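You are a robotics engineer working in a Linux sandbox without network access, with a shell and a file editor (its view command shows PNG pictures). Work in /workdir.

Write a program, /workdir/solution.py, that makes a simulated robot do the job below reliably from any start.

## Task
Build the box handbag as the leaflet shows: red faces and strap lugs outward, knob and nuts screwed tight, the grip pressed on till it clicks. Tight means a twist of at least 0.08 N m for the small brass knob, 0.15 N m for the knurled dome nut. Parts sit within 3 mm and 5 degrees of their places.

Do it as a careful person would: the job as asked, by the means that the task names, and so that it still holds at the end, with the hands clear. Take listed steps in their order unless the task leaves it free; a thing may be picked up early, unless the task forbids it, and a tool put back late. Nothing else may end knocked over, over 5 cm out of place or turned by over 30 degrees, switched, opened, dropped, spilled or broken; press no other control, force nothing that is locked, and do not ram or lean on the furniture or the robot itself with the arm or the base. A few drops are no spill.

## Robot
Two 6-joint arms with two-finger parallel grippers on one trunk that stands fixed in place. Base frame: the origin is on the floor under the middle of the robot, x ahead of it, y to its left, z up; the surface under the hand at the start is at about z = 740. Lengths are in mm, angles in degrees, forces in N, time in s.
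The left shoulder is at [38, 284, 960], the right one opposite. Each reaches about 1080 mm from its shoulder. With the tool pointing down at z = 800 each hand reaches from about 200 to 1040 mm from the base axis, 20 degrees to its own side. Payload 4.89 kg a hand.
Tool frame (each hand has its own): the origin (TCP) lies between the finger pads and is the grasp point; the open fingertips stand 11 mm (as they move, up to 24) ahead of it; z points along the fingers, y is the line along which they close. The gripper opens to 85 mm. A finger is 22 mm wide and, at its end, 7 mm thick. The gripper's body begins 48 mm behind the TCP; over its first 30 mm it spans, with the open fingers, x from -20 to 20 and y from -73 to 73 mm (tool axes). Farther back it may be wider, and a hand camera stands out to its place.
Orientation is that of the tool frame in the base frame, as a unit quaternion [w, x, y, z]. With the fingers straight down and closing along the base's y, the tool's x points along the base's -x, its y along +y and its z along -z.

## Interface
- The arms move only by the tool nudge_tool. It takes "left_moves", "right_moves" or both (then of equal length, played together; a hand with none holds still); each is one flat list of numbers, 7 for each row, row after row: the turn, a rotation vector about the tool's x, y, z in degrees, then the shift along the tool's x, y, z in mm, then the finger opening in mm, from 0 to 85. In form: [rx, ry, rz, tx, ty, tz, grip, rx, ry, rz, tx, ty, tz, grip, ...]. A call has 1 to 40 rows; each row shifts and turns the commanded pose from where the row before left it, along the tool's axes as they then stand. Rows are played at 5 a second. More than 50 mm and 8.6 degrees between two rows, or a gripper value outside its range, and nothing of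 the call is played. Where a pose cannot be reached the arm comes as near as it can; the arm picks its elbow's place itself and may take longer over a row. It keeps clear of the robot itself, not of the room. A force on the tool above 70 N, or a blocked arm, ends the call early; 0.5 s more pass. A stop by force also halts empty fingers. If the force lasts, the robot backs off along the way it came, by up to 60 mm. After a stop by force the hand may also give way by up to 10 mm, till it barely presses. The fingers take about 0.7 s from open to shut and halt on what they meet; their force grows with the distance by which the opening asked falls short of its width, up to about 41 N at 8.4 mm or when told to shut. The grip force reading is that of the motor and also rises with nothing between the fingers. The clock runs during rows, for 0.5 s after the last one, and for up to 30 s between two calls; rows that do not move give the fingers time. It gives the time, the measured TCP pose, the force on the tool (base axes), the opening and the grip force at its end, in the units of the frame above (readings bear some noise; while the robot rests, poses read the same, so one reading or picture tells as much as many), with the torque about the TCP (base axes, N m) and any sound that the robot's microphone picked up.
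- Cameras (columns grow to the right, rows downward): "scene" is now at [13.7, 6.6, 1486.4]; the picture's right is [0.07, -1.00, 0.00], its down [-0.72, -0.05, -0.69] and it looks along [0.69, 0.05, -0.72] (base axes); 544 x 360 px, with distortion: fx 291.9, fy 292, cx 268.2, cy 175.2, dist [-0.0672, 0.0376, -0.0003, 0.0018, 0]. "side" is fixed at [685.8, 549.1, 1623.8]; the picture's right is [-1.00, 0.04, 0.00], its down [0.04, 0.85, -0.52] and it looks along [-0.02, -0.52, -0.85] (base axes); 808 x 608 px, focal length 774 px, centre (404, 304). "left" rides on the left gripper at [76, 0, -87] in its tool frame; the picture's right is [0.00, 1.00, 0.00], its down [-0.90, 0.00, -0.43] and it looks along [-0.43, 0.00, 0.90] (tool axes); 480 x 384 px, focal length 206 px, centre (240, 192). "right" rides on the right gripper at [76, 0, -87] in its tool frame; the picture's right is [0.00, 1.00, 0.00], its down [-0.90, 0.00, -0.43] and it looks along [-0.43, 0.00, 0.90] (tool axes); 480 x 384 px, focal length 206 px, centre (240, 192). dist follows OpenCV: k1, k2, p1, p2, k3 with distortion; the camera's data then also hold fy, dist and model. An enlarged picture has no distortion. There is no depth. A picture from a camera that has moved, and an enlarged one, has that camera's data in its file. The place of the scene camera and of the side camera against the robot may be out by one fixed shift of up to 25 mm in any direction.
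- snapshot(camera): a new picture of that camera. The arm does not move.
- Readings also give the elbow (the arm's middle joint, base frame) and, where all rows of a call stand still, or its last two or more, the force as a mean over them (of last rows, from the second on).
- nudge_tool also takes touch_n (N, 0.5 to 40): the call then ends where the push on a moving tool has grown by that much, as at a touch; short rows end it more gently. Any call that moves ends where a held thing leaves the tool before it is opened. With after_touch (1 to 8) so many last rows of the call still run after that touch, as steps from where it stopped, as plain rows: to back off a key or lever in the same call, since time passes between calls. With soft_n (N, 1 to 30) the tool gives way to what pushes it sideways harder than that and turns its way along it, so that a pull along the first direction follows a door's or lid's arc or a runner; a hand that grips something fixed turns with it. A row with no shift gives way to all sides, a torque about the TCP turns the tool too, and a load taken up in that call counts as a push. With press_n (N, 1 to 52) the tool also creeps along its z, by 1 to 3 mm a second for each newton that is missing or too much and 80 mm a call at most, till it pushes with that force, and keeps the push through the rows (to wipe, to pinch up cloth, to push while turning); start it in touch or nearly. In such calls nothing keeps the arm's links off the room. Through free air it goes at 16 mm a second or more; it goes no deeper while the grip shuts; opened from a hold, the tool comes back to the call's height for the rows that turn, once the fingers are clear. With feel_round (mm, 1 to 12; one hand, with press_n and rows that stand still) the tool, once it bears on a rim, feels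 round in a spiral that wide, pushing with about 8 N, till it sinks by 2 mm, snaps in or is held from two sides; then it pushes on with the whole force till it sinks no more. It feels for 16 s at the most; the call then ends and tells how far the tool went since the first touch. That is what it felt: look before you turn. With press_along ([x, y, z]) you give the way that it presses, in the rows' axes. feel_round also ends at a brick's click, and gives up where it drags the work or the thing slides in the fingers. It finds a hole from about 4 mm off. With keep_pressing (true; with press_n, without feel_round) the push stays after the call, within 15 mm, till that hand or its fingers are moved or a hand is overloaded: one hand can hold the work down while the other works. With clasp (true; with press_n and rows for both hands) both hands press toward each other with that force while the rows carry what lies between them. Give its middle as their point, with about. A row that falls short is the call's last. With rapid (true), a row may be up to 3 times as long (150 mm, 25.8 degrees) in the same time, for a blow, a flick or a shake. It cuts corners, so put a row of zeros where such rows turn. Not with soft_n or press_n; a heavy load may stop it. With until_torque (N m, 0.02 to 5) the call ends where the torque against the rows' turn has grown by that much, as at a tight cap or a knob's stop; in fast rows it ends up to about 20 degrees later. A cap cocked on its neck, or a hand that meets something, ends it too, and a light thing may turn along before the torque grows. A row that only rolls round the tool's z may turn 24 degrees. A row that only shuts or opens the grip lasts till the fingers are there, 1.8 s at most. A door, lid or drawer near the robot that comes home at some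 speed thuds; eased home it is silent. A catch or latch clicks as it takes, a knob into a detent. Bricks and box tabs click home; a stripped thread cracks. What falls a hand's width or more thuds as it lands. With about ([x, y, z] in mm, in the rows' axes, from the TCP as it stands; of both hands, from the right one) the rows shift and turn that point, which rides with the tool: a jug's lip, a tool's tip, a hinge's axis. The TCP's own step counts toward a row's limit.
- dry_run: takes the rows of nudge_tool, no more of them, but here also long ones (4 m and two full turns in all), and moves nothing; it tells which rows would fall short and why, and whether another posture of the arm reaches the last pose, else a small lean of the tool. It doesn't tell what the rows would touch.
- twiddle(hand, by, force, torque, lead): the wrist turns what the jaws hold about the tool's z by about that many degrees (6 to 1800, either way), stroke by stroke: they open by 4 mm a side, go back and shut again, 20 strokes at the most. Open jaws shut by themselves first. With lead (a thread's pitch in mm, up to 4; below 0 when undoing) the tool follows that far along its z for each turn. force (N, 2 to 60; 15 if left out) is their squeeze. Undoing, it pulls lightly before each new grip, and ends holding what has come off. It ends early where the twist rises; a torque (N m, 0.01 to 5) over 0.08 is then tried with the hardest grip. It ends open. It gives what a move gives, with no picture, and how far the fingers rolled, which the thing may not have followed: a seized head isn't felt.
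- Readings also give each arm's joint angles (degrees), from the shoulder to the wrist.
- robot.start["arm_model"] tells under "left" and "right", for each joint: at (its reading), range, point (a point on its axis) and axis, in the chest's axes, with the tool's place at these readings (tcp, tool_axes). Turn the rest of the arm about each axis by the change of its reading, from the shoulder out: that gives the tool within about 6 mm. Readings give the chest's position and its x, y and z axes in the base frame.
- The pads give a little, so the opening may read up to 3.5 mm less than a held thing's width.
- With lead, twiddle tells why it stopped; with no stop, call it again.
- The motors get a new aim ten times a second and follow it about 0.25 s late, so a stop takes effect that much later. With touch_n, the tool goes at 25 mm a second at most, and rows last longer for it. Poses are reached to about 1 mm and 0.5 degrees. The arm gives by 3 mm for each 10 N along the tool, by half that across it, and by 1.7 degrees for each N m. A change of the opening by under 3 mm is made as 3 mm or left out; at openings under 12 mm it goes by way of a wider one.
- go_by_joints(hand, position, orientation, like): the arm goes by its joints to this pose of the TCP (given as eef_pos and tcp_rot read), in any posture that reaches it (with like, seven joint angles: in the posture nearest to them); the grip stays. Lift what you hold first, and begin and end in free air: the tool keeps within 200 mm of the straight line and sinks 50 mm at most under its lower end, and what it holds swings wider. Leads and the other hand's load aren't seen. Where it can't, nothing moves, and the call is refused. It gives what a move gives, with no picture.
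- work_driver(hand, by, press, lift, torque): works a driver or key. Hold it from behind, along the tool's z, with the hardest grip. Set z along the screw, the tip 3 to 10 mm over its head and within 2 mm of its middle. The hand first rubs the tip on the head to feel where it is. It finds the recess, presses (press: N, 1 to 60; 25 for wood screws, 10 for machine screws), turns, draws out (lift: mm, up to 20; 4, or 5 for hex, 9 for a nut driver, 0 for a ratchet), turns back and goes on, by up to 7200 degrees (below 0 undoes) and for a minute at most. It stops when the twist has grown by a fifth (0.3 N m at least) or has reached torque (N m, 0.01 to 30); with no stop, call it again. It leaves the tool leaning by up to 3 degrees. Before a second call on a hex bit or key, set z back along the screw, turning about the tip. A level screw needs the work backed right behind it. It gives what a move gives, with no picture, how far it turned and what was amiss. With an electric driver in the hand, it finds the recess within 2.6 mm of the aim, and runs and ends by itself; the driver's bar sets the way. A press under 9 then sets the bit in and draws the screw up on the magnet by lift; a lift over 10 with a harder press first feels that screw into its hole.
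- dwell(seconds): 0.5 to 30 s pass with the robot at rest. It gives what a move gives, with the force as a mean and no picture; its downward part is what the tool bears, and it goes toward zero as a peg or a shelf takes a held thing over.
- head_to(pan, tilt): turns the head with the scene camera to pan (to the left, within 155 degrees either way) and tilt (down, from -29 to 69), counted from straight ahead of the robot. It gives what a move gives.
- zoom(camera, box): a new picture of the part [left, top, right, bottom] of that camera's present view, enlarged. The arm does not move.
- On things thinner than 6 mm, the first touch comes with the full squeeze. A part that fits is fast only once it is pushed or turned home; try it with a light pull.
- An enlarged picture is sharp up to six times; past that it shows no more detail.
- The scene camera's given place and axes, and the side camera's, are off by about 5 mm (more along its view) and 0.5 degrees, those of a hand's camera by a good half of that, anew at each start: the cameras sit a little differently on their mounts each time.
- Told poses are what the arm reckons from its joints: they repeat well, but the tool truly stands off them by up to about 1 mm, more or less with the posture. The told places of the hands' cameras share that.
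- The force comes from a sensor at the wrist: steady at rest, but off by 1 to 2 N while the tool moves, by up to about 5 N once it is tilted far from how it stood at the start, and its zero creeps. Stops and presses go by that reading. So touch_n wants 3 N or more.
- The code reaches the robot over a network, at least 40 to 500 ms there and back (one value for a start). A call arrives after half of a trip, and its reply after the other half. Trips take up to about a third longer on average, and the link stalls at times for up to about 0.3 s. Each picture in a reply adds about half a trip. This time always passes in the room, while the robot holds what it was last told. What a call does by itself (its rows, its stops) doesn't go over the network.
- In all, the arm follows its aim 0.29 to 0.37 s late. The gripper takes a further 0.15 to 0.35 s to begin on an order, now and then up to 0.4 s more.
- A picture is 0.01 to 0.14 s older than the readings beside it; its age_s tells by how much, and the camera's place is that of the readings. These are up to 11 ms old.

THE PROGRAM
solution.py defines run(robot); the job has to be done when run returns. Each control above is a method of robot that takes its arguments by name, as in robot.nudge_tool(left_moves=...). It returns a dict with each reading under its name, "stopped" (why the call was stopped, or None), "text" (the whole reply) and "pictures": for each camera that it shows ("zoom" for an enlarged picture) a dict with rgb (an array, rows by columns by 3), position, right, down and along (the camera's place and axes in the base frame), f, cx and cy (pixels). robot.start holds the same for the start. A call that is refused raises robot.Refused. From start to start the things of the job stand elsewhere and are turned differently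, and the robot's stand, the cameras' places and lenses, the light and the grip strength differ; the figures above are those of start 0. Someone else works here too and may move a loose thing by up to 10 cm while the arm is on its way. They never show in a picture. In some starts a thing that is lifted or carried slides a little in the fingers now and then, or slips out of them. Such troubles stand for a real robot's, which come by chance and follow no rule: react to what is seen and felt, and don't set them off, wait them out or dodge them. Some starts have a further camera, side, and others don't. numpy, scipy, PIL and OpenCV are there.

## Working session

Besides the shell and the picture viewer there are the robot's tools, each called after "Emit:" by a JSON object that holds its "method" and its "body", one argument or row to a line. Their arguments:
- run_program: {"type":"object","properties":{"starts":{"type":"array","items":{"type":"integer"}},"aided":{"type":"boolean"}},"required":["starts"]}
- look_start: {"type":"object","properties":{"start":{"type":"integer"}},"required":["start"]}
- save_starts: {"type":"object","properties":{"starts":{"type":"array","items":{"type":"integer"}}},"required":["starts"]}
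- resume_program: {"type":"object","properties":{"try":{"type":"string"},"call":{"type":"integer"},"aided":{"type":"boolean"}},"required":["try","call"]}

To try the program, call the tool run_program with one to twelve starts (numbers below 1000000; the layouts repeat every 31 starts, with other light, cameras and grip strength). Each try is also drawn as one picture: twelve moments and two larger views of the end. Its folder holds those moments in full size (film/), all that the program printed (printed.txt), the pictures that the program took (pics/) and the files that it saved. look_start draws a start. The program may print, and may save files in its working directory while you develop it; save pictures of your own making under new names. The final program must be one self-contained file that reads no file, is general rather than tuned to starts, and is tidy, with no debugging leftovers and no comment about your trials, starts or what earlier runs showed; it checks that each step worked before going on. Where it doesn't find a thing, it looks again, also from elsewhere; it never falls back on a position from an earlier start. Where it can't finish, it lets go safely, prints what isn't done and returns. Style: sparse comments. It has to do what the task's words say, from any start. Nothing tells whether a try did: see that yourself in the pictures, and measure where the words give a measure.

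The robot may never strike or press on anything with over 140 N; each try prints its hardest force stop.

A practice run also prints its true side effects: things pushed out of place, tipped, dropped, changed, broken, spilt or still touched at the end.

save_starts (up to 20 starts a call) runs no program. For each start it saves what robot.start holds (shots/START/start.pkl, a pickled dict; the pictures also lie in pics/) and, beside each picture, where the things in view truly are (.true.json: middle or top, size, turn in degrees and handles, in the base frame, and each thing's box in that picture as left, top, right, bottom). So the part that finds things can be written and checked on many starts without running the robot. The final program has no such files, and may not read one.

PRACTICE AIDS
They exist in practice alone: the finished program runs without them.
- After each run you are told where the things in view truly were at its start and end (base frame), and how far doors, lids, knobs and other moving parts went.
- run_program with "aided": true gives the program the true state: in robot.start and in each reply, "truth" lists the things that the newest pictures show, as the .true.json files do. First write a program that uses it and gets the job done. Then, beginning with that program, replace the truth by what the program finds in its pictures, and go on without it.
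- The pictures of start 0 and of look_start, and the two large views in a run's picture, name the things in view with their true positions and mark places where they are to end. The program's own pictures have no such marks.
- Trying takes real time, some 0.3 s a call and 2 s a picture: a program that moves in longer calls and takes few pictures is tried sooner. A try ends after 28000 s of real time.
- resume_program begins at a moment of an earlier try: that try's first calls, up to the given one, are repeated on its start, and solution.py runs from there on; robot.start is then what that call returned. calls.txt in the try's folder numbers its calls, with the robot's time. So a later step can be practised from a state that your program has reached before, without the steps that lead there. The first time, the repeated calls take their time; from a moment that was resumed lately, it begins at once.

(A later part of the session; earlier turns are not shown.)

View /workdir/runs/031_start26/film.png

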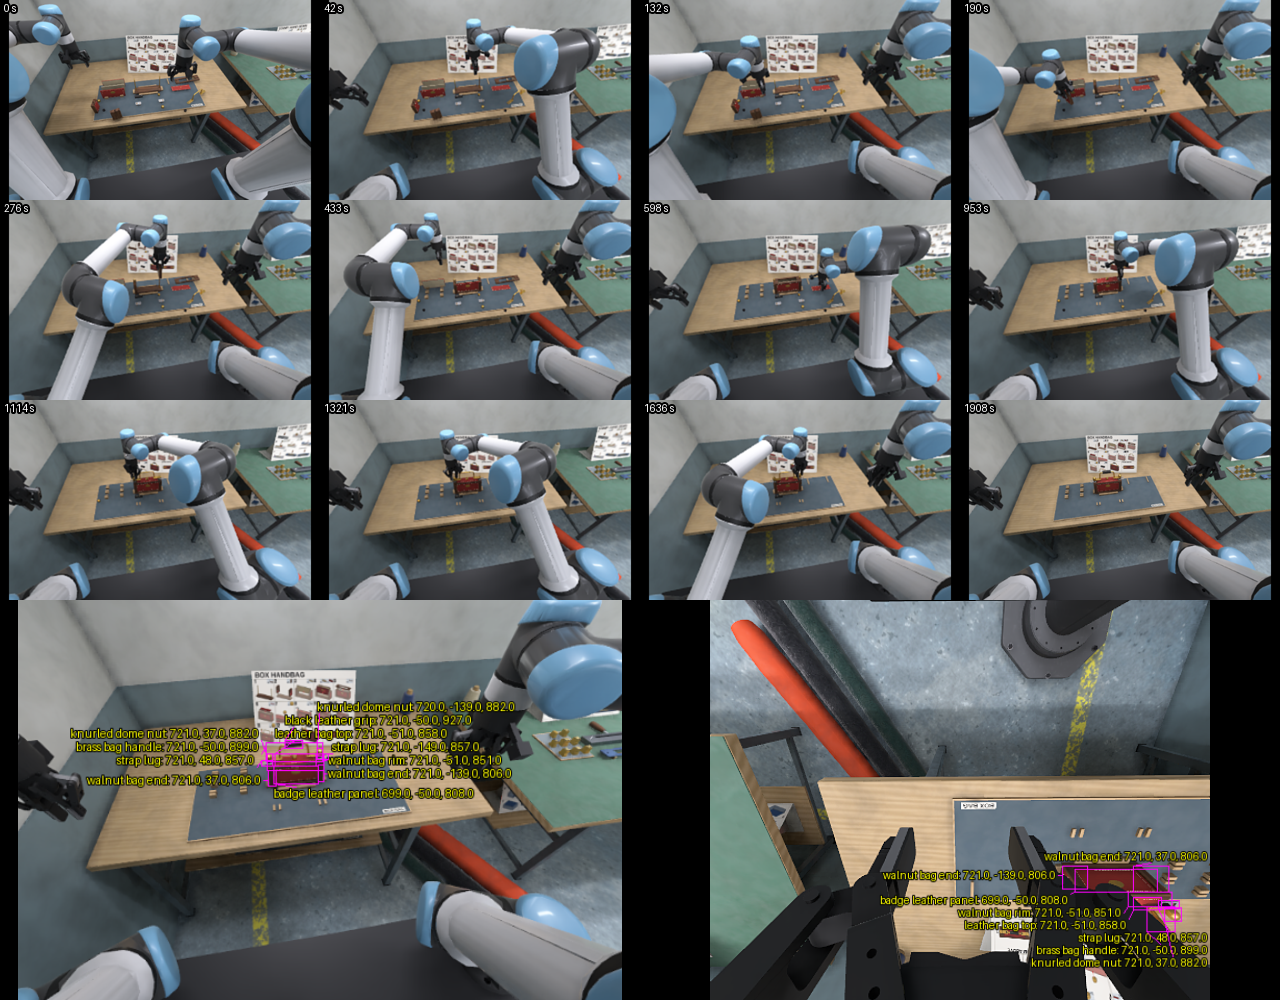

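Emit:
{"method": "run_program", "body": {
  "starts": [27,28,29,30,62]
}}

```text
start 27: the program ran to its end; ended at 1897 s after 775 calls; force stops 0; side effects: none; picture: runs/032_start27/film.png
truly, at the start (base frame, mm): walnut bag end middle [751.0, 112.0, 790.0], turned 121.0 degrees; walnut bag end middle [497.0, 364.0, 790.0], turned 44.0 degrees; badge leather panel middle [645.0, 300.0, 787.0], turned -90.0 degrees; cream divider middle [695.0, 300.0, 783.0], turned -90.0 degrees; pocket leather panel middle [747.0, 300.0, 787.0], turned 90.0 degrees; walnut bag rim middle [740.0, -200.0, 761.0], turned -90.0 degrees; leather bag top middle [650.0, -200.0, 758.0], turned -90.0 degrees; strap lug middle [550.0, 131.0, 759.0], turned 90.0 degrees; black collar middle [602.0, 353.0, 754.0], turned -45.0 degrees; strap lug middle [550.0, -31.0, 759.0], turned -90.0 degrees; black collar middle [573.0, -183.0, 754.0], turned -107.0 degrees; brass bag handle middle [478.0, -119.0, 779.0], turned -99.0 degrees; small brass knob middle [608.0, 29.0, 757.0], turned 93.0 degrees; black leather grip middle [506.0, 17.0, 757.0], turned 10.0 degrees; knurled dome nut middle [750.0, 44.0, 758.0], turned -68.0 degrees; knurled dome nut middle [529.0, -291.0, 758.0], turned -65.0 degrees
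truly, at the end (base frame, mm): walnut bag end middle [671.0, 137.0, 806.0], turned 89.0 degrees; walnut bag end middle [668.0, -40.0, 806.0], turned -92.0 degrees; badge leather panel middle [648.0, 49.0, 808.0], turned -91.0 degrees; cream divider middle [670.0, 48.0, 804.0], turned -91.0 degrees; pocket leather panel middle [691.0, 47.0, 808.0], turned 89.0 degrees; walnut bag rim middle [670.0, 49.0, 851.0], turned 90.0 degrees; leather bag top middle [670.0, 49.0, 858.0], turned 90.0 degrees; strap lug middle [670.0, 147.0, 857.0], turned 89.0 degrees; black collar middle [670.0, 137.0, 864.0], turned -133.0 degrees; strap lug middle [669.0, -50.0, 857.0], turned -90.0 degrees; black collar middle [669.0, -39.0, 864.0], turned -23.0 degrees; brass bag handle middle [670.0, 49.0, 899.0], turned -90.0 degrees; small brass knob middle [670.0, 49.0, 868.0], turned 95.0 degrees; black leather grip middle [670.0, 49.0, 927.0], turned -91.0 degrees; knurled dome nut middle [671.0, 137.0, 882.0], turned 104.0 degrees; knurled dome nut middle [669.0, -39.0, 882.0], turned -39.0 degrees
the fingers missed the knob
the knob is not where it was
The handbag is built.

start 28: the program ran to its end; ended at 1827 s after 837 calls; force stops 0; side effects: none; picture: runs/032_start28/film.png
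truly, at the start (base frame, mm): walnut bag end middle [542.0, 204.0, 790.0], turned 93.0 degrees; walnut bag end middle [469.0, 282.0, 790.0], turned -168.0 degrees; badge leather panel middle [645.0, 250.0, 787.0], turned -90.0 degrees; cream divider middle [695.0, 250.0, 783.0], turned -90.0 degrees; pocket leather panel middle [747.0, 250.0, 787.0], turned 90.0 degrees; walnut bag rim middle [787.0, -126.0, 753.0], turned -64.0 degrees; leather bag top middle [648.0, -321.0, 758.0], turned 121.0 degrees; strap lug middle [550.0, 81.0, 759.0], turned 90.0 degrees; black collar middle [535.0, 347.0, 754.0], turned 31.0 degrees; strap lug middle [550.0, -81.0, 759.0], turned -90.0 degrees; black collar middle [769.0, 47.0, 754.0], turned -28.0 degrees; brass bag handle middle [494.0, -294.0, 779.0], turned -62.0 degrees; small brass knob middle [605.0, -60.0, 757.0], turned -107.0 degrees; black leather grip middle [520.0, 0.0, 757.0], turned -90.0 degrees; knurled dome nut middle [596.0, -194.0, 758.0], turned 69.0 degrees; knurled dome nut middle [481.0, 31.0, 758.0], turned -71.0 degrees
truly, at the end (base frame, mm): walnut bag end middle [670.0, 87.0, 806.0], turned 90.0 degrees; walnut bag end middle [669.0, -89.0, 806.0], turned -92.0 degrees; badge leather panel middle [648.0, 0.0, 808.0], turned -90.0 degrees; cream divider middle [670.0, -1.0, 804.0], turned -90.0 degrees; pocket leather panel middle [692.0, -2.0, 808.0], turned 90.0 degrees; walnut bag rim middle [670.0, 0.0, 851.0], turned -90.0 degrees; leather bag top middle [671.0, 0.0, 858.0], turned 90.0 degrees; strap lug middle [671.0, 98.0, 857.0], turned 90.0 degrees; black collar middle [670.0, -89.0, 864.0], turned 116.0 degrees; strap lug middle [670.0, -99.0, 857.0], turned -90.0 degrees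; black collar middle [671.0, 87.0, 864.0], turned 106.0 degrees; brass bag handle middle [670.0, 0.0, 899.0], turned 90.0 degrees; small brass knob middle [671.0, 0.0, 868.0], turned -167.0 degrees; black leather grip middle [670.0, 0.0, 927.0], turned 90.0 degrees; knurled dome nut middle [670.0, -89.0, 882.0], turned 102.0 degrees; knurled dome nut middle [671.0, 87.0, 882.0], turned 54.0 degrees
the fingers missed the top
the nut slipped out of the fingers
the grip slipped out of the fingers
The handbag is built.

start 29: the program ran to its end; ended at 2679 s after 1234 calls; force stops 0; side effects: none; picture: runs/032_start29/film.png
truly, at the start (base frame, mm): walnut bag end middle [732.0, 86.0, 790.0], turned 104.0 degrees; walnut bag end middle [591.0, 125.0, 790.0], turned 171.0 degrees; badge leather panel middle [645.0, 200.0, 787.0], turned -90.0 degrees; cream divider middle [695.0, 200.0, 783.0], turned -90.0 degrees; pocket leather panel middle [747.0, 200.0, 787.0], turned 90.0 degrees; walnut bag rim middle [737.0, -330.0, 758.0], turned 79.0 degrees; leather bag top middle [650.0, -300.0, 758.0], turned -90.0 degrees; strap lug middle [550.0, 31.0, 759.0], turned 90.0 degrees; black collar middle [470.0, 219.0, 754.0], turned -106.0 degrees; strap lug middle [550.0, -131.0, 759.0], turned -90.0 degrees; black collar middle [740.0, -71.0, 754.0], turned 159.0 degrees; brass bag handle middle [559.0, -262.0, 779.0], turned -110.0 degrees; small brass knob middle [558.0, -36.0, 757.0], turned -11.0 degrees; black leather grip middle [517.0, -88.0, 757.0], turned -4.0 degrees; knurled dome nut middle [467.0, -44.0, 758.0], turned 174.0 degrees; knurled dome nut middle [479.0, -168.0, 758.0], turned 154.0 degrees
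truly, at the end (base frame, mm): walnut bag end middle [671.0, 38.0, 806.0], turned 91.0 degrees; walnut bag end middle [670.0, -139.0, 806.0], turned -91.0 degrees; badge leather panel middle [649.0, -50.0, 808.0], turned -91.0 degrees; cream divider middle [671.0, -50.0, 804.0], turned -90.0 degrees; pocket leather panel middle [693.0, -50.0, 808.0], turned 90.0 degrees; walnut bag rim middle [670.0, -51.0, 851.0], turned -90.0 degrees; leather bag top middle [671.0, -52.0, 858.0], turned -90.0 degrees; strap lug middle [671.0, 47.0, 857.0], turned 90.0 degrees; black collar middle [671.0, 37.0, 864.0], turned 149.0 degrees; strap lug middle [670.0, -149.0, 857.0], turned -90.0 degrees; black collar middle [669.0, -139.0, 864.0], turned -110.0 degrees; brass bag handle middle [670.0, -51.0, 899.0], turned -90.0 degrees; small brass knob middle [671.0, -52.0, 868.0], turned -90.0 degrees; black leather grip middle [670.0, -51.0, 927.0], turned -90.0 degrees; knurled dome nut middle [671.0, 37.0, 882.0], turned -112.0 degrees; knurled dome nut middle [669.0, -139.0, 882.0], turned 176.0 degrees
the top slipped out of the fingers
the fingers missed the top
the fingers missed the knob
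the knob is not where it was
the knob slipped out of the fingers
the knob slipped out of the fingers
the lug slipped out of the fingers
the handle slipped out of the fingers
the nut slipped out of the fingers
The handbag is built.

start 30: the program ran to its end; ended at 2160 s after 807 calls; force stops 0; side effects: none; picture: runs/032_start30/film.png
truly, at the start (base frame, mm): walnut bag end middle [465.0, 116.0, 790.0], turned 88.0 degrees; walnut bag end middle [827.0, -117.0, 755.0], turned -180.0 degrees; badge leather panel middle [645.0, 150.0, 787.0], turned -90.0 degrees; cream divider middle [695.0, 150.0, 783.0], turned -90.0 degrees; pocket leather panel middle [747.0, 150.0, 787.0], turned 90.0 degrees; walnut bag rim middle [787.0, -436.0, 757.0], turned -138.0 degrees; leather bag top middle [650.0, -350.0, 758.0], turned -90.0 degrees; strap lug middle [550.0, -19.0, 759.0], turned 90.0 degrees; black collar middle [750.0, -151.0, 754.0], turned -66.0 degrees; strap lug middle [550.0, -181.0, 759.0], turned -90.0 degrees; black collar middle [732.0, -191.0, 754.0], turned 63.0 degrees; brass bag handle middle [523.0, -347.0, 779.0], turned 46.0 degrees; small brass knob middle [598.0, -26.0, 757.0], turned 84.0 degrees; black leather grip middle [563.0, -110.0, 757.0], turned -149.0 degrees; knurled dome nut middle [495.0, -157.0, 758.0], turned 43.0 degrees; knurled dome nut middle [733.0, -228.0, 758.0], turned -28.0 degrees
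truly, at the end (base frame, mm): walnut bag end middle [671.0, -189.0, 806.0], turned -90.0 degrees; walnut bag end middle [671.0, -12.0, 806.0], turned 89.0 degrees; badge leather panel middle [649.0, -100.0, 808.0], turned -90.0 degrees; cream divider middle [671.0, -100.0, 804.0], turned -90.0 degrees; pocket leather panel middle [693.0, -101.0, 808.0], turned 90.0 degrees; walnut bag rim middle [670.0, -101.0, 851.0], turned -90.0 degrees; leather bag top middle [670.0, -102.0, 858.0], turned -90.0 degrees; strap lug middle [670.0, -2.0, 857.0], turned 91.0 degrees; black collar middle [670.0, -189.0, 864.0], turned 6.0 degrees; strap lug middle [670.0, -199.0, 857.0], turned -91.0 degrees; black collar middle [671.0, -13.0, 864.0], turned 134.0 degrees; brass bag handle middle [670.0, -101.0, 899.0], turned 90.0 degrees; small brass knob middle [670.0, -102.0, 868.0], turned 43.0 degrees; black leather grip middle [670.0, -101.0, 927.0], turned 90.0 degrees; knurled dome nut middle [670.0, -189.0, 882.0], turned -42.0 degrees; knurled dome nut middle [671.0, -13.0, 882.0], turned -77.0 degrees
the grip slipped out of the fingers
The handbag is built.

start 62: the program ran to its end; ended at 1769 s after 710 calls; force stops 0; side effects: none; picture: runs/032_start62/film.png
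truly, at the start (base frame, mm): walnut bag end middle [653.0, 189.0, 790.0], turned 109.0 degrees; walnut bag end middle [666.0, 330.0, 790.0], turned 149.0 degrees; badge leather panel middle [745.0, 250.0, 787.0], turned -90.0 degrees; cream divider middle [795.0, 250.0, 783.0], turned -90.0 degrees; pocket leather panel middle [847.0, 250.0, 787.0], turned 90.0 degrees; walnut bag rim middle [866.0, -308.0, 757.0], turned -96.0 degrees; leather bag top middle [725.0, -228.0, 758.0], turned 89.0 degrees; strap lug middle [650.0, 81.0, 759.0], turned 90.0 degrees; black collar middle [904.0, 82.0, 745.0], turned -178.0 degrees; strap lug middle [650.0, -81.0, 759.0], turned -90.0 degrees; black collar middle [548.0, -168.0, 745.0], turned -53.0 degrees; brass bag handle middle [675.0, -260.0, 779.0], turned -90.0 degrees; small brass knob middle [598.0, -83.0, 757.0], turned 180.0 degrees; black leather grip middle [653.0, 5.0, 757.0], turned -133.0 degrees; knurled dome nut middle [699.0, 253.0, 758.0], turned -90.0 degrees; knurled dome nut middle [594.0, 142.0, 758.0], turned 178.0 degrees
truly, at the end (base frame, mm): walnut bag end middle [771.0, 87.0, 806.0], turned 90.0 degrees; walnut bag end middle [771.0, -90.0, 806.0], turned -92.0 degrees; badge leather panel middle [749.0, -1.0, 808.0], turned -90.0 degrees; cream divider middle [771.0, -1.0, 804.0], turned -90.0 degrees; pocket leather panel middle [793.0, -1.0, 808.0], turned 90.0 degrees; walnut bag rim middle [771.0, -1.0, 851.0], turned -90.0 degrees; leather bag top middle [771.0, -1.0, 858.0], turned -90.0 degrees; strap lug middle [771.0, 97.0, 857.0], turned 92.0 degrees; black collar middle [770.0, 86.0, 864.0], turned 91.0 degrees; strap lug middle [771.0, -99.0, 857.0], turned -88.0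 degrees; black collar middle [771.0, -89.0, 864.0], turned 39.0 degrees; brass bag handle middle [771.0, 0.0, 899.0], turned 90.0 degrees; small brass knob middle [771.0, -1.0, 868.0], turned 75.0 degrees; black leather grip middle [771.0, 0.0, 927.0], turned 90.0 degrees; knurled dome nut middle [771.0, 87.0, 882.0], turned 34.0 degrees; knurled dome nut middle [771.0, -89.0, 882.0], turned 6.0 degrees
The handbag is built.
```

```bash
cd /workdir; md5sum solution.py dev/solution_031.py; ls runs | sed 's/.*start//' | sort -n | uniq | tr '\n' ' '
```

```text
d4203031e2f7a362b969a6ff71b5f836  solution.py
d4203031e2f7a362b969a6ff71b5f836  dev/solution_031.py
0 1 2 3 4 5 6 7 8 9 10 11 12 13 14 15 16 17 18 19 20 21 22 23 24 25 26 27 28 29 30 33 37 39 41 44 46 52 62 
```

Emit:
{"method": "run_program", "body": {
  "starts": [83,67,72,75]
}}

```text
start 83: the program ran to its end; ended at 2432 s after 967 calls; force stops 0; side effects: none; picture: runs/033_start83/film.png
truly, at the start (base frame, mm): walnut bag end middle [423.0, 212.0, 790.0], turned -91.0 degrees; walnut bag end middle [496.0, 215.0, 790.0], turned -60.0 degrees; badge leather panel middle [595.0, 200.0, 787.0], turned -90.0 degrees; cream divider middle [645.0, 200.0, 783.0], turned -90.0 degrees; pocket leather panel middle [697.0, 200.0, 787.0], turned 90.0 degrees; walnut bag rim middle [701.0, -276.0, 758.0], turned 93.0 degrees; leather bag top middle [587.0, -362.0, 758.0], turned 84.0 degrees; strap lug middle [500.0, 31.0, 759.0], turned 90.0 degrees; black collar middle [735.0, 75.0, 754.0], turned 69.0 degrees; strap lug middle [500.0, -131.0, 759.0], turned -90.0 degrees; black collar middle [638.0, -189.0, 754.0], turned -91.0 degrees; brass bag handle middle [444.0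, -264.0, 779.0], turned 73.0 degrees; small brass knob middle [549.0, 46.0, 757.0], turned 140.0 degrees; black leather grip middle [448.0, 42.0, 757.0], turned -130.0 degrees; knurled dome nut middle [439.0, 122.0, 758.0], turned 124.0 degrees; knurled dome nut middle [418.0, -127.0, 758.0], turned -129.0 degrees
truly, at the end (base frame, mm): walnut bag end middle [620.0, -139.0, 806.0], turned -91.0 degrees; walnut bag end middle [622.0, 37.0, 806.0], turned 90.0 degrees; badge leather panel middle [599.0, -51.0, 808.0], turned -90.0 degrees; cream divider middle [621.0, -51.0, 804.0], turned -91.0 degrees; pocket leather panel middle [643.0, -51.0, 808.0], turned 90.0 degrees; walnut bag rim middle [622.0, -51.0, 851.0], turned 90.0 degrees; leather bag top middle [622.0, -51.0, 858.0], turned 90.0 degrees; strap lug middle [622.0, 47.0, 857.0], turned 88.0 degrees; black collar middle [621.0, 36.0, 864.0], turned 128.0 degrees; strap lug middle [621.0, -150.0, 857.0], turned -89.0 degrees; black collar middle [621.0, -139.0, 864.0], turned -81.0 degrees; brass bag handle middle [621.0, -51.0, 899.0], turned 90.0 degrees; small brass knob middle [622.0, -51.0, 868.0], turned 79.0 degrees; black leather grip middle [621.0, -51.0, 927.0], turned 90.0 degrees; knurled dome nut middle [621.0, 37.0, 882.0], turned -42.0 degrees; knurled dome nut middle [621.0, -139.0, 882.0], turned -63.0 degrees
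the top slipped out of the fingers
found no way to take the top
the fingers missed the top
the nut slipped out of the fingers
The handbag is built.

start 67: the program ran to its end; ended at 1710 s after 720 calls; force stops 0; side effects: none; picture: runs/033_start67/film.png
truly, at the start (base frame, mm): walnut bag end middle [619.0, 339.0, 790.0], turned -21.0 degrees; walnut bag end middle [581.0, -98.0, 790.0], turned -88.0 degrees; badge leather panel middle [745.0, 250.0, 787.0], turned -90.0 degrees; cream divider middle [795.0, 250.0, 783.0], turned -90.0 degrees; pocket leather panel middle [847.0, 250.0, 787.0], turned 90.0 degrees; walnut bag rim middle [889.0, -309.0, 755.0], turned 94.0 degrees; leather bag top middle [750.0, -250.0, 758.0], turned -90.0 degrees; strap lug middle [650.0, 81.0, 759.0], turned 90.0 degrees; black collar middle [903.0, 50.0, 745.0], turned -154.0 degrees; strap lug middle [650.0, -81.0, 759.0], turned -90.0 degrees; black collar middle [586.0, -186.0, 754.0], turned 14.0 degrees; brass bag handle middle [611.0, -324.0, 779.0], turned -69.0 degrees; small brass knob middle [598.0, 81.0, 757.0], turned -19.0 degrees; black leather grip middle [695.0, -20.0, 757.0], turned 12.0 degrees; knurled dome nut middle [594.0, 173.0, 758.0], turned 165.0 degrees; knurled dome nut middle [708.0, -142.0, 758.0], turned -64.0 degrees
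truly, at the end (base frame, mm): walnut bag end middle [769.0, -90.0, 806.0], turned -92.0 degrees; walnut bag end middle [769.0, 87.0, 806.0], turned 88.0 degrees; badge leather panel middle [747.0, 0.0, 808.0], turned -90.0 degrees; cream divider middle [769.0, -2.0, 804.0], turned -90.0 degrees; pocket leather panel middle [791.0, -2.0, 808.0], turned 90.0 degrees; walnut bag rim middle [769.0, -1.0, 851.0], turned 90.0 degrees; leather bag top middle [769.0, -1.0, 858.0], turned -90.0 degrees; strap lug middle [770.0, 97.0, 857.0], turned 90.0 degrees; black collar middle [769.0, 87.0, 864.0], turned 103.0 degrees; strap lug middle [769.0, -99.0, 857.0], turned -90.0 degrees; black collar middle [769.0, -89.0, 864.0], turned 89.0 degrees; brass bag handle middle [769.0, 0.0, 899.0], turned 90.0 degrees; small brass knob middle [769.0, -1.0, 868.0], turned -92.0 degrees; black leather grip middle [769.0, 0.0, 927.0], turned 90.0 degrees; knurled dome nut middle [770.0, 87.0, 882.0], turned -39.0 degrees; knurled dome nut middle [769.0, -89.0, 882.0], turned -3.0 degrees
The handbag is built.

start 72: the program ran to its end; ended at 1757 s after 809 calls; force stops 0; side effects: none; picture: runs/033_start72/film.png
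truly, at the start (base frame, mm): walnut bag end middle [601.0, 133.0, 790.0], turned 94.0 degrees; walnut bag end middle [458.0, 203.0, 790.0], turned -90.0 degrees; badge leather panel middle [595.0, 250.0, 787.0], turned -90.0 degrees; cream divider middle [645.0, 250.0, 783.0], turned -90.0 degrees; pocket leather panel middle [697.0, 250.0, 787.0], turned 90.0 degrees; walnut bag rim middle [682.0, -329.0, 761.0], turned 79.0 degrees; leather bag top middle [600.0, -250.0, 758.0], turned -90.0 degrees; strap lug middle [500.0, 81.0, 759.0], turned 90.0 degrees; black collar middle [426.0, -94.0, 754.0], turned 168.0 degrees; strap lug middle [500.0, -81.0, 759.0], turned -90.0 degrees; black collar middle [686.0, 89.0, 754.0], turned 92.0 degrees; brass bag handle middle [474.0, -269.0, 779.0], turned -36.0 degrees; small brass knob middle [547.0, 68.0, 757.0], turned 152.0 degrees; black leather grip middle [491.0, -3.0, 757.0], turned 120.0 degrees; knurled dome nut middle [545.0, 274.0, 758.0], turned -8.0 degrees; knurled dome nut middle [397.0, 19.0, 749.0], turned 96.0 degrees
truly, at the end (base frame, mm): walnut bag end middle [621.0, 89.0, 806.0], turned 91.0 degrees; walnut bag end middle [622.0, -87.0, 806.0], turned -90.0 degrees; badge leather panel middle [600.0, 1.0, 808.0], turned -90.0 degrees; cream divider middle [621.0, 2.0, 804.0], turned -90.0 degrees; pocket leather panel middle [644.0, 2.0, 808.0], turned 90.0 degrees; walnut bag rim middle [621.0, 1.0, 851.0], turned 90.0 degrees; leather bag top middle [622.0, 2.0, 858.0], turned 90.0 degrees; strap lug middle [621.0, 100.0, 857.0], turned 89.0 degrees; black collar middle [621.0, -87.0, 864.0], turned 167.0 degrees; strap lug middle [621.0, -97.0, 857.0], turned -90.0 degrees; black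 collar middle [620.0, 89.0, 864.0], turned -59.0 degrees; brass bag handle middle [621.0, 1.0, 899.0], turned 90.0 degrees; small brass knob middle [622.0, 2.0, 868.0], turned 59.0 degrees; black leather grip middle [621.0, 1.0, 927.0], turned -90.0 degrees; knurled dome nut middle [621.0, -87.0, 882.0], turned 137.0 degrees; knurled dome nut middle [621.0, 89.0, 882.0], turned -2.0 degrees
the fingers missed the nut
the nut is not where it was
The handbag is built.

start 75: the program ran to its end; ended at 2291 s after 1040 calls; force stops 0; side effects: none; picture: runs/033_start75/film.png
truly, at the start (base frame, mm): walnut bag end middle [683.0, 287.0, 790.0], turned -92.0 degrees; walnut bag end middle [887.0, 73.0, 790.0], turned -110.0 degrees; badge leather panel middle [745.0, 300.0, 787.0], turned -90.0 degrees; cream divider middle [795.0, 300.0, 783.0], turned -90.0 degrees; pocket leather panel middle [847.0, 300.0, 787.0], turned 90.0 degrees; walnut bag rim middle [840.0, -200.0, 761.0], turned -90.0 degrees; leather bag top middle [750.0, -200.0, 758.0], turned -90.0 degrees; strap lug middle [650.0, 131.0, 759.0], turned 90.0 degrees; black collar middle [642.0, -113.0, 754.0], turned -45.0 degrees; strap lug middle [650.0, -31.0, 759.0], turned -90.0 degrees; black collar middle [554.0, 176.0, 750.0], turned 102.0 degrees; brass bag handle middle [628.0, -249.0, 779.0], turned 103.0 degrees; small brass knob middle [703.0, -37.0, 757.0], turned -154.0 degrees; black leather grip middle [602.0, 120.0, 757.0], turned -67.0 degrees; knurled dome nut middle [920.0, 203.0, 750.0], turned -89.0 degrees; knurled dome nut middle [582.0, -59.0, 758.0], turned -7.0 degrees
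truly, at the end (base frame, mm): walnut bag end middle [771.0, -37.0, 806.0], turned -90.0 degrees; walnut bag end middle [770.0, 139.0, 806.0], turned 92.0 degrees; badge leather panel middle [749.0, 51.0, 808.0], turned -90.0 degrees; cream divider middle [771.0, 51.0, 804.0], turned 90.0 degrees; pocket leather panel middle [793.0, 52.0, 808.0], turned 90.0 degrees; walnut bag rim middle [770.0, 51.0, 851.0], turned 91.0 degrees; leather bag top middle [770.0, 51.0, 858.0], turned 91.0 degrees; strap lug middle [769.0, 149.0, 857.0], turned 90.0 degrees; black collar middle [770.0, -37.0, 864.0], turned -32.0 degrees; strap lug middle [770.0, -47.0, 857.0], turned -89.0 degrees; black collar middle [769.0, 139.0, 864.0], turned -53.0 degrees; brass bag handle middle [769.0, 51.0, 899.0], turned 90.0 degrees; small brass knob middle [770.0, 51.0, 868.0], turned 93.0 degrees; black leather grip middle [769.0, 51.0, 927.0], turned 90.0 degrees; knurled dome nut middle [770.0, 139.0, 882.0], turned -52.0 degrees; knurled dome nut middle [770.0, -37.0, 882.0], turned -3.0 degrees
the badge does not sit in its place
the fingers missed the top
the top is not where it was
the top slipped out of the fingers
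the collar slipped out of the fingers
the nut slipped out of the fingers
The handbag is built.
```

```bash
cd /workdir; md5sum solution.py runs/03[123]_start*/solution.py | cut -c1-32 | sort | uniq -c; ls runs/033_start75/film; grep -m3 twiddle runs/033_start75/calls.txt | cut -c1-300
for r in runs/03[123]_start*; do echo $r slips $(grep -c slipped $r/printed.txt) missed $(grep -c "missed" $r/printed.txt) twiddles $(grep -c twiddle $r/calls.txt); done
echo "--- comments"; grep -n "#" solution.py | grep -v -- "-----" | cut -c1-140; echo "--- leftovers"; grep -n "open(\|pickle\|truth\|sleep\|dwell" solution.py
python3 - <<'E'
import glob,cv2,numpy as np
T=[]
for r in sorted(glob.glob('/workdir/runs/03[123]_start*')):
    zs=sorted(glob.glob(r+'/pics/*_zoom.png'),key=lambda f:int(f.split('/')[-1].split('_')[0]))
    im=cv2.resize(cv2.imread(zs[-1]),(400,265)); cv2.putText(im,r.split('_')[-1],(5,20),0,.7,(0,255,255),2); T.append(im)
T+= [np.zeros_like(T[0])]*2
cv2.imwrite('/workdir/pics/final10.png',np.vstack([np.hstack(T[i:i+4]) for i in (0,4,8)]))
E
```

```text
     11 d4203031e2f7a362b969a6ff71b5f836
00_0s.png
01_53s.png
02_105s.png
03_217s.png
04_348s.png
05_533s.png
06_774s.png
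07_1085s.png
08_1338s.png
09_1653s.png
10_1933s.png
11_2291s.png
480 875.6 s twiddle
483 901.1 s twiddle
486 926.8 s twiddle
runs/031_start26 slips 1 missed 0 twiddles 49
runs/032_start27 slips 0 missed 1 twiddles 47
runs/032_start28 slips 2 missed 1 twiddles 47
runs/032_start29 slips 6 missed 2 twiddles 47
runs/032_start30 slips 1 missed 0 twiddles 47
runs/032_start62 slips 0 missed 0 twiddles 47
runs/033_start67 slips 0 missed 0 twiddles 47
runs/033_start72 slips 0 missed 1 twiddles 47
runs/033_start75 slips 3 missed 1 twiddles 48
runs/033_start83 slips 2 missed 1 twiddles 48
--- comments
246:# Parts have their origin on their underside and x along the bag, as they sit in it.
620:# Brightness, warmth and pinkness of the materials (log scale): their means, then their spreads.
871:            # From afar the knob's shape fits a nut nearly as well as its own does, but not the other way round.
1111:# Where the fingers can close on a part: along which line, its width there, spots for the pads (best first),
1112:# and how far the fingertips may reach past such a spot.
1469:# Places (from the bag's middle, y toward the arm's side) and turns from which a hand looks over the table.
--- leftovers
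```

View /workdir/pics/final10.png

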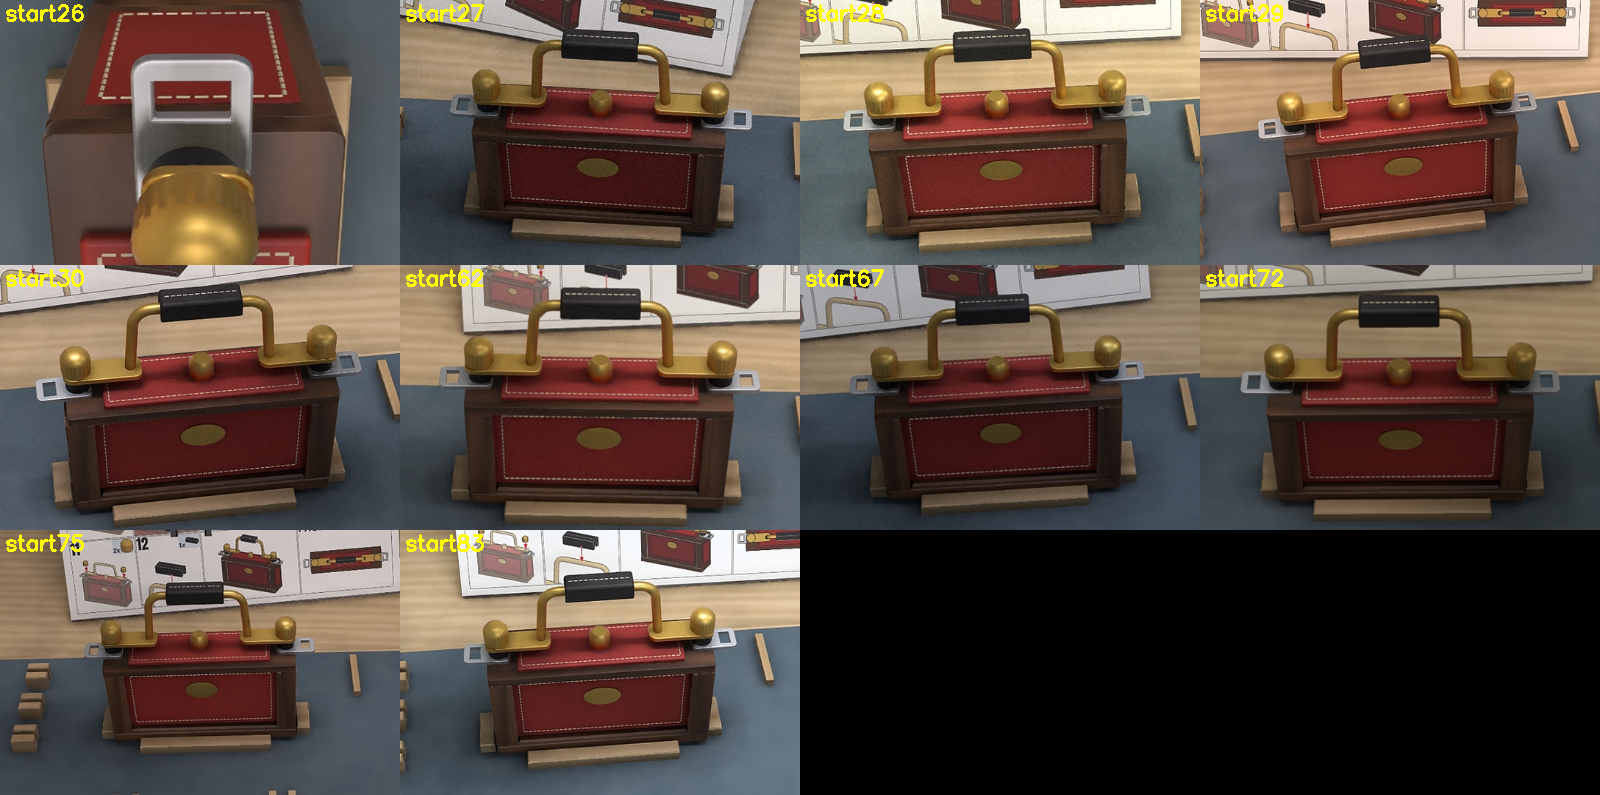

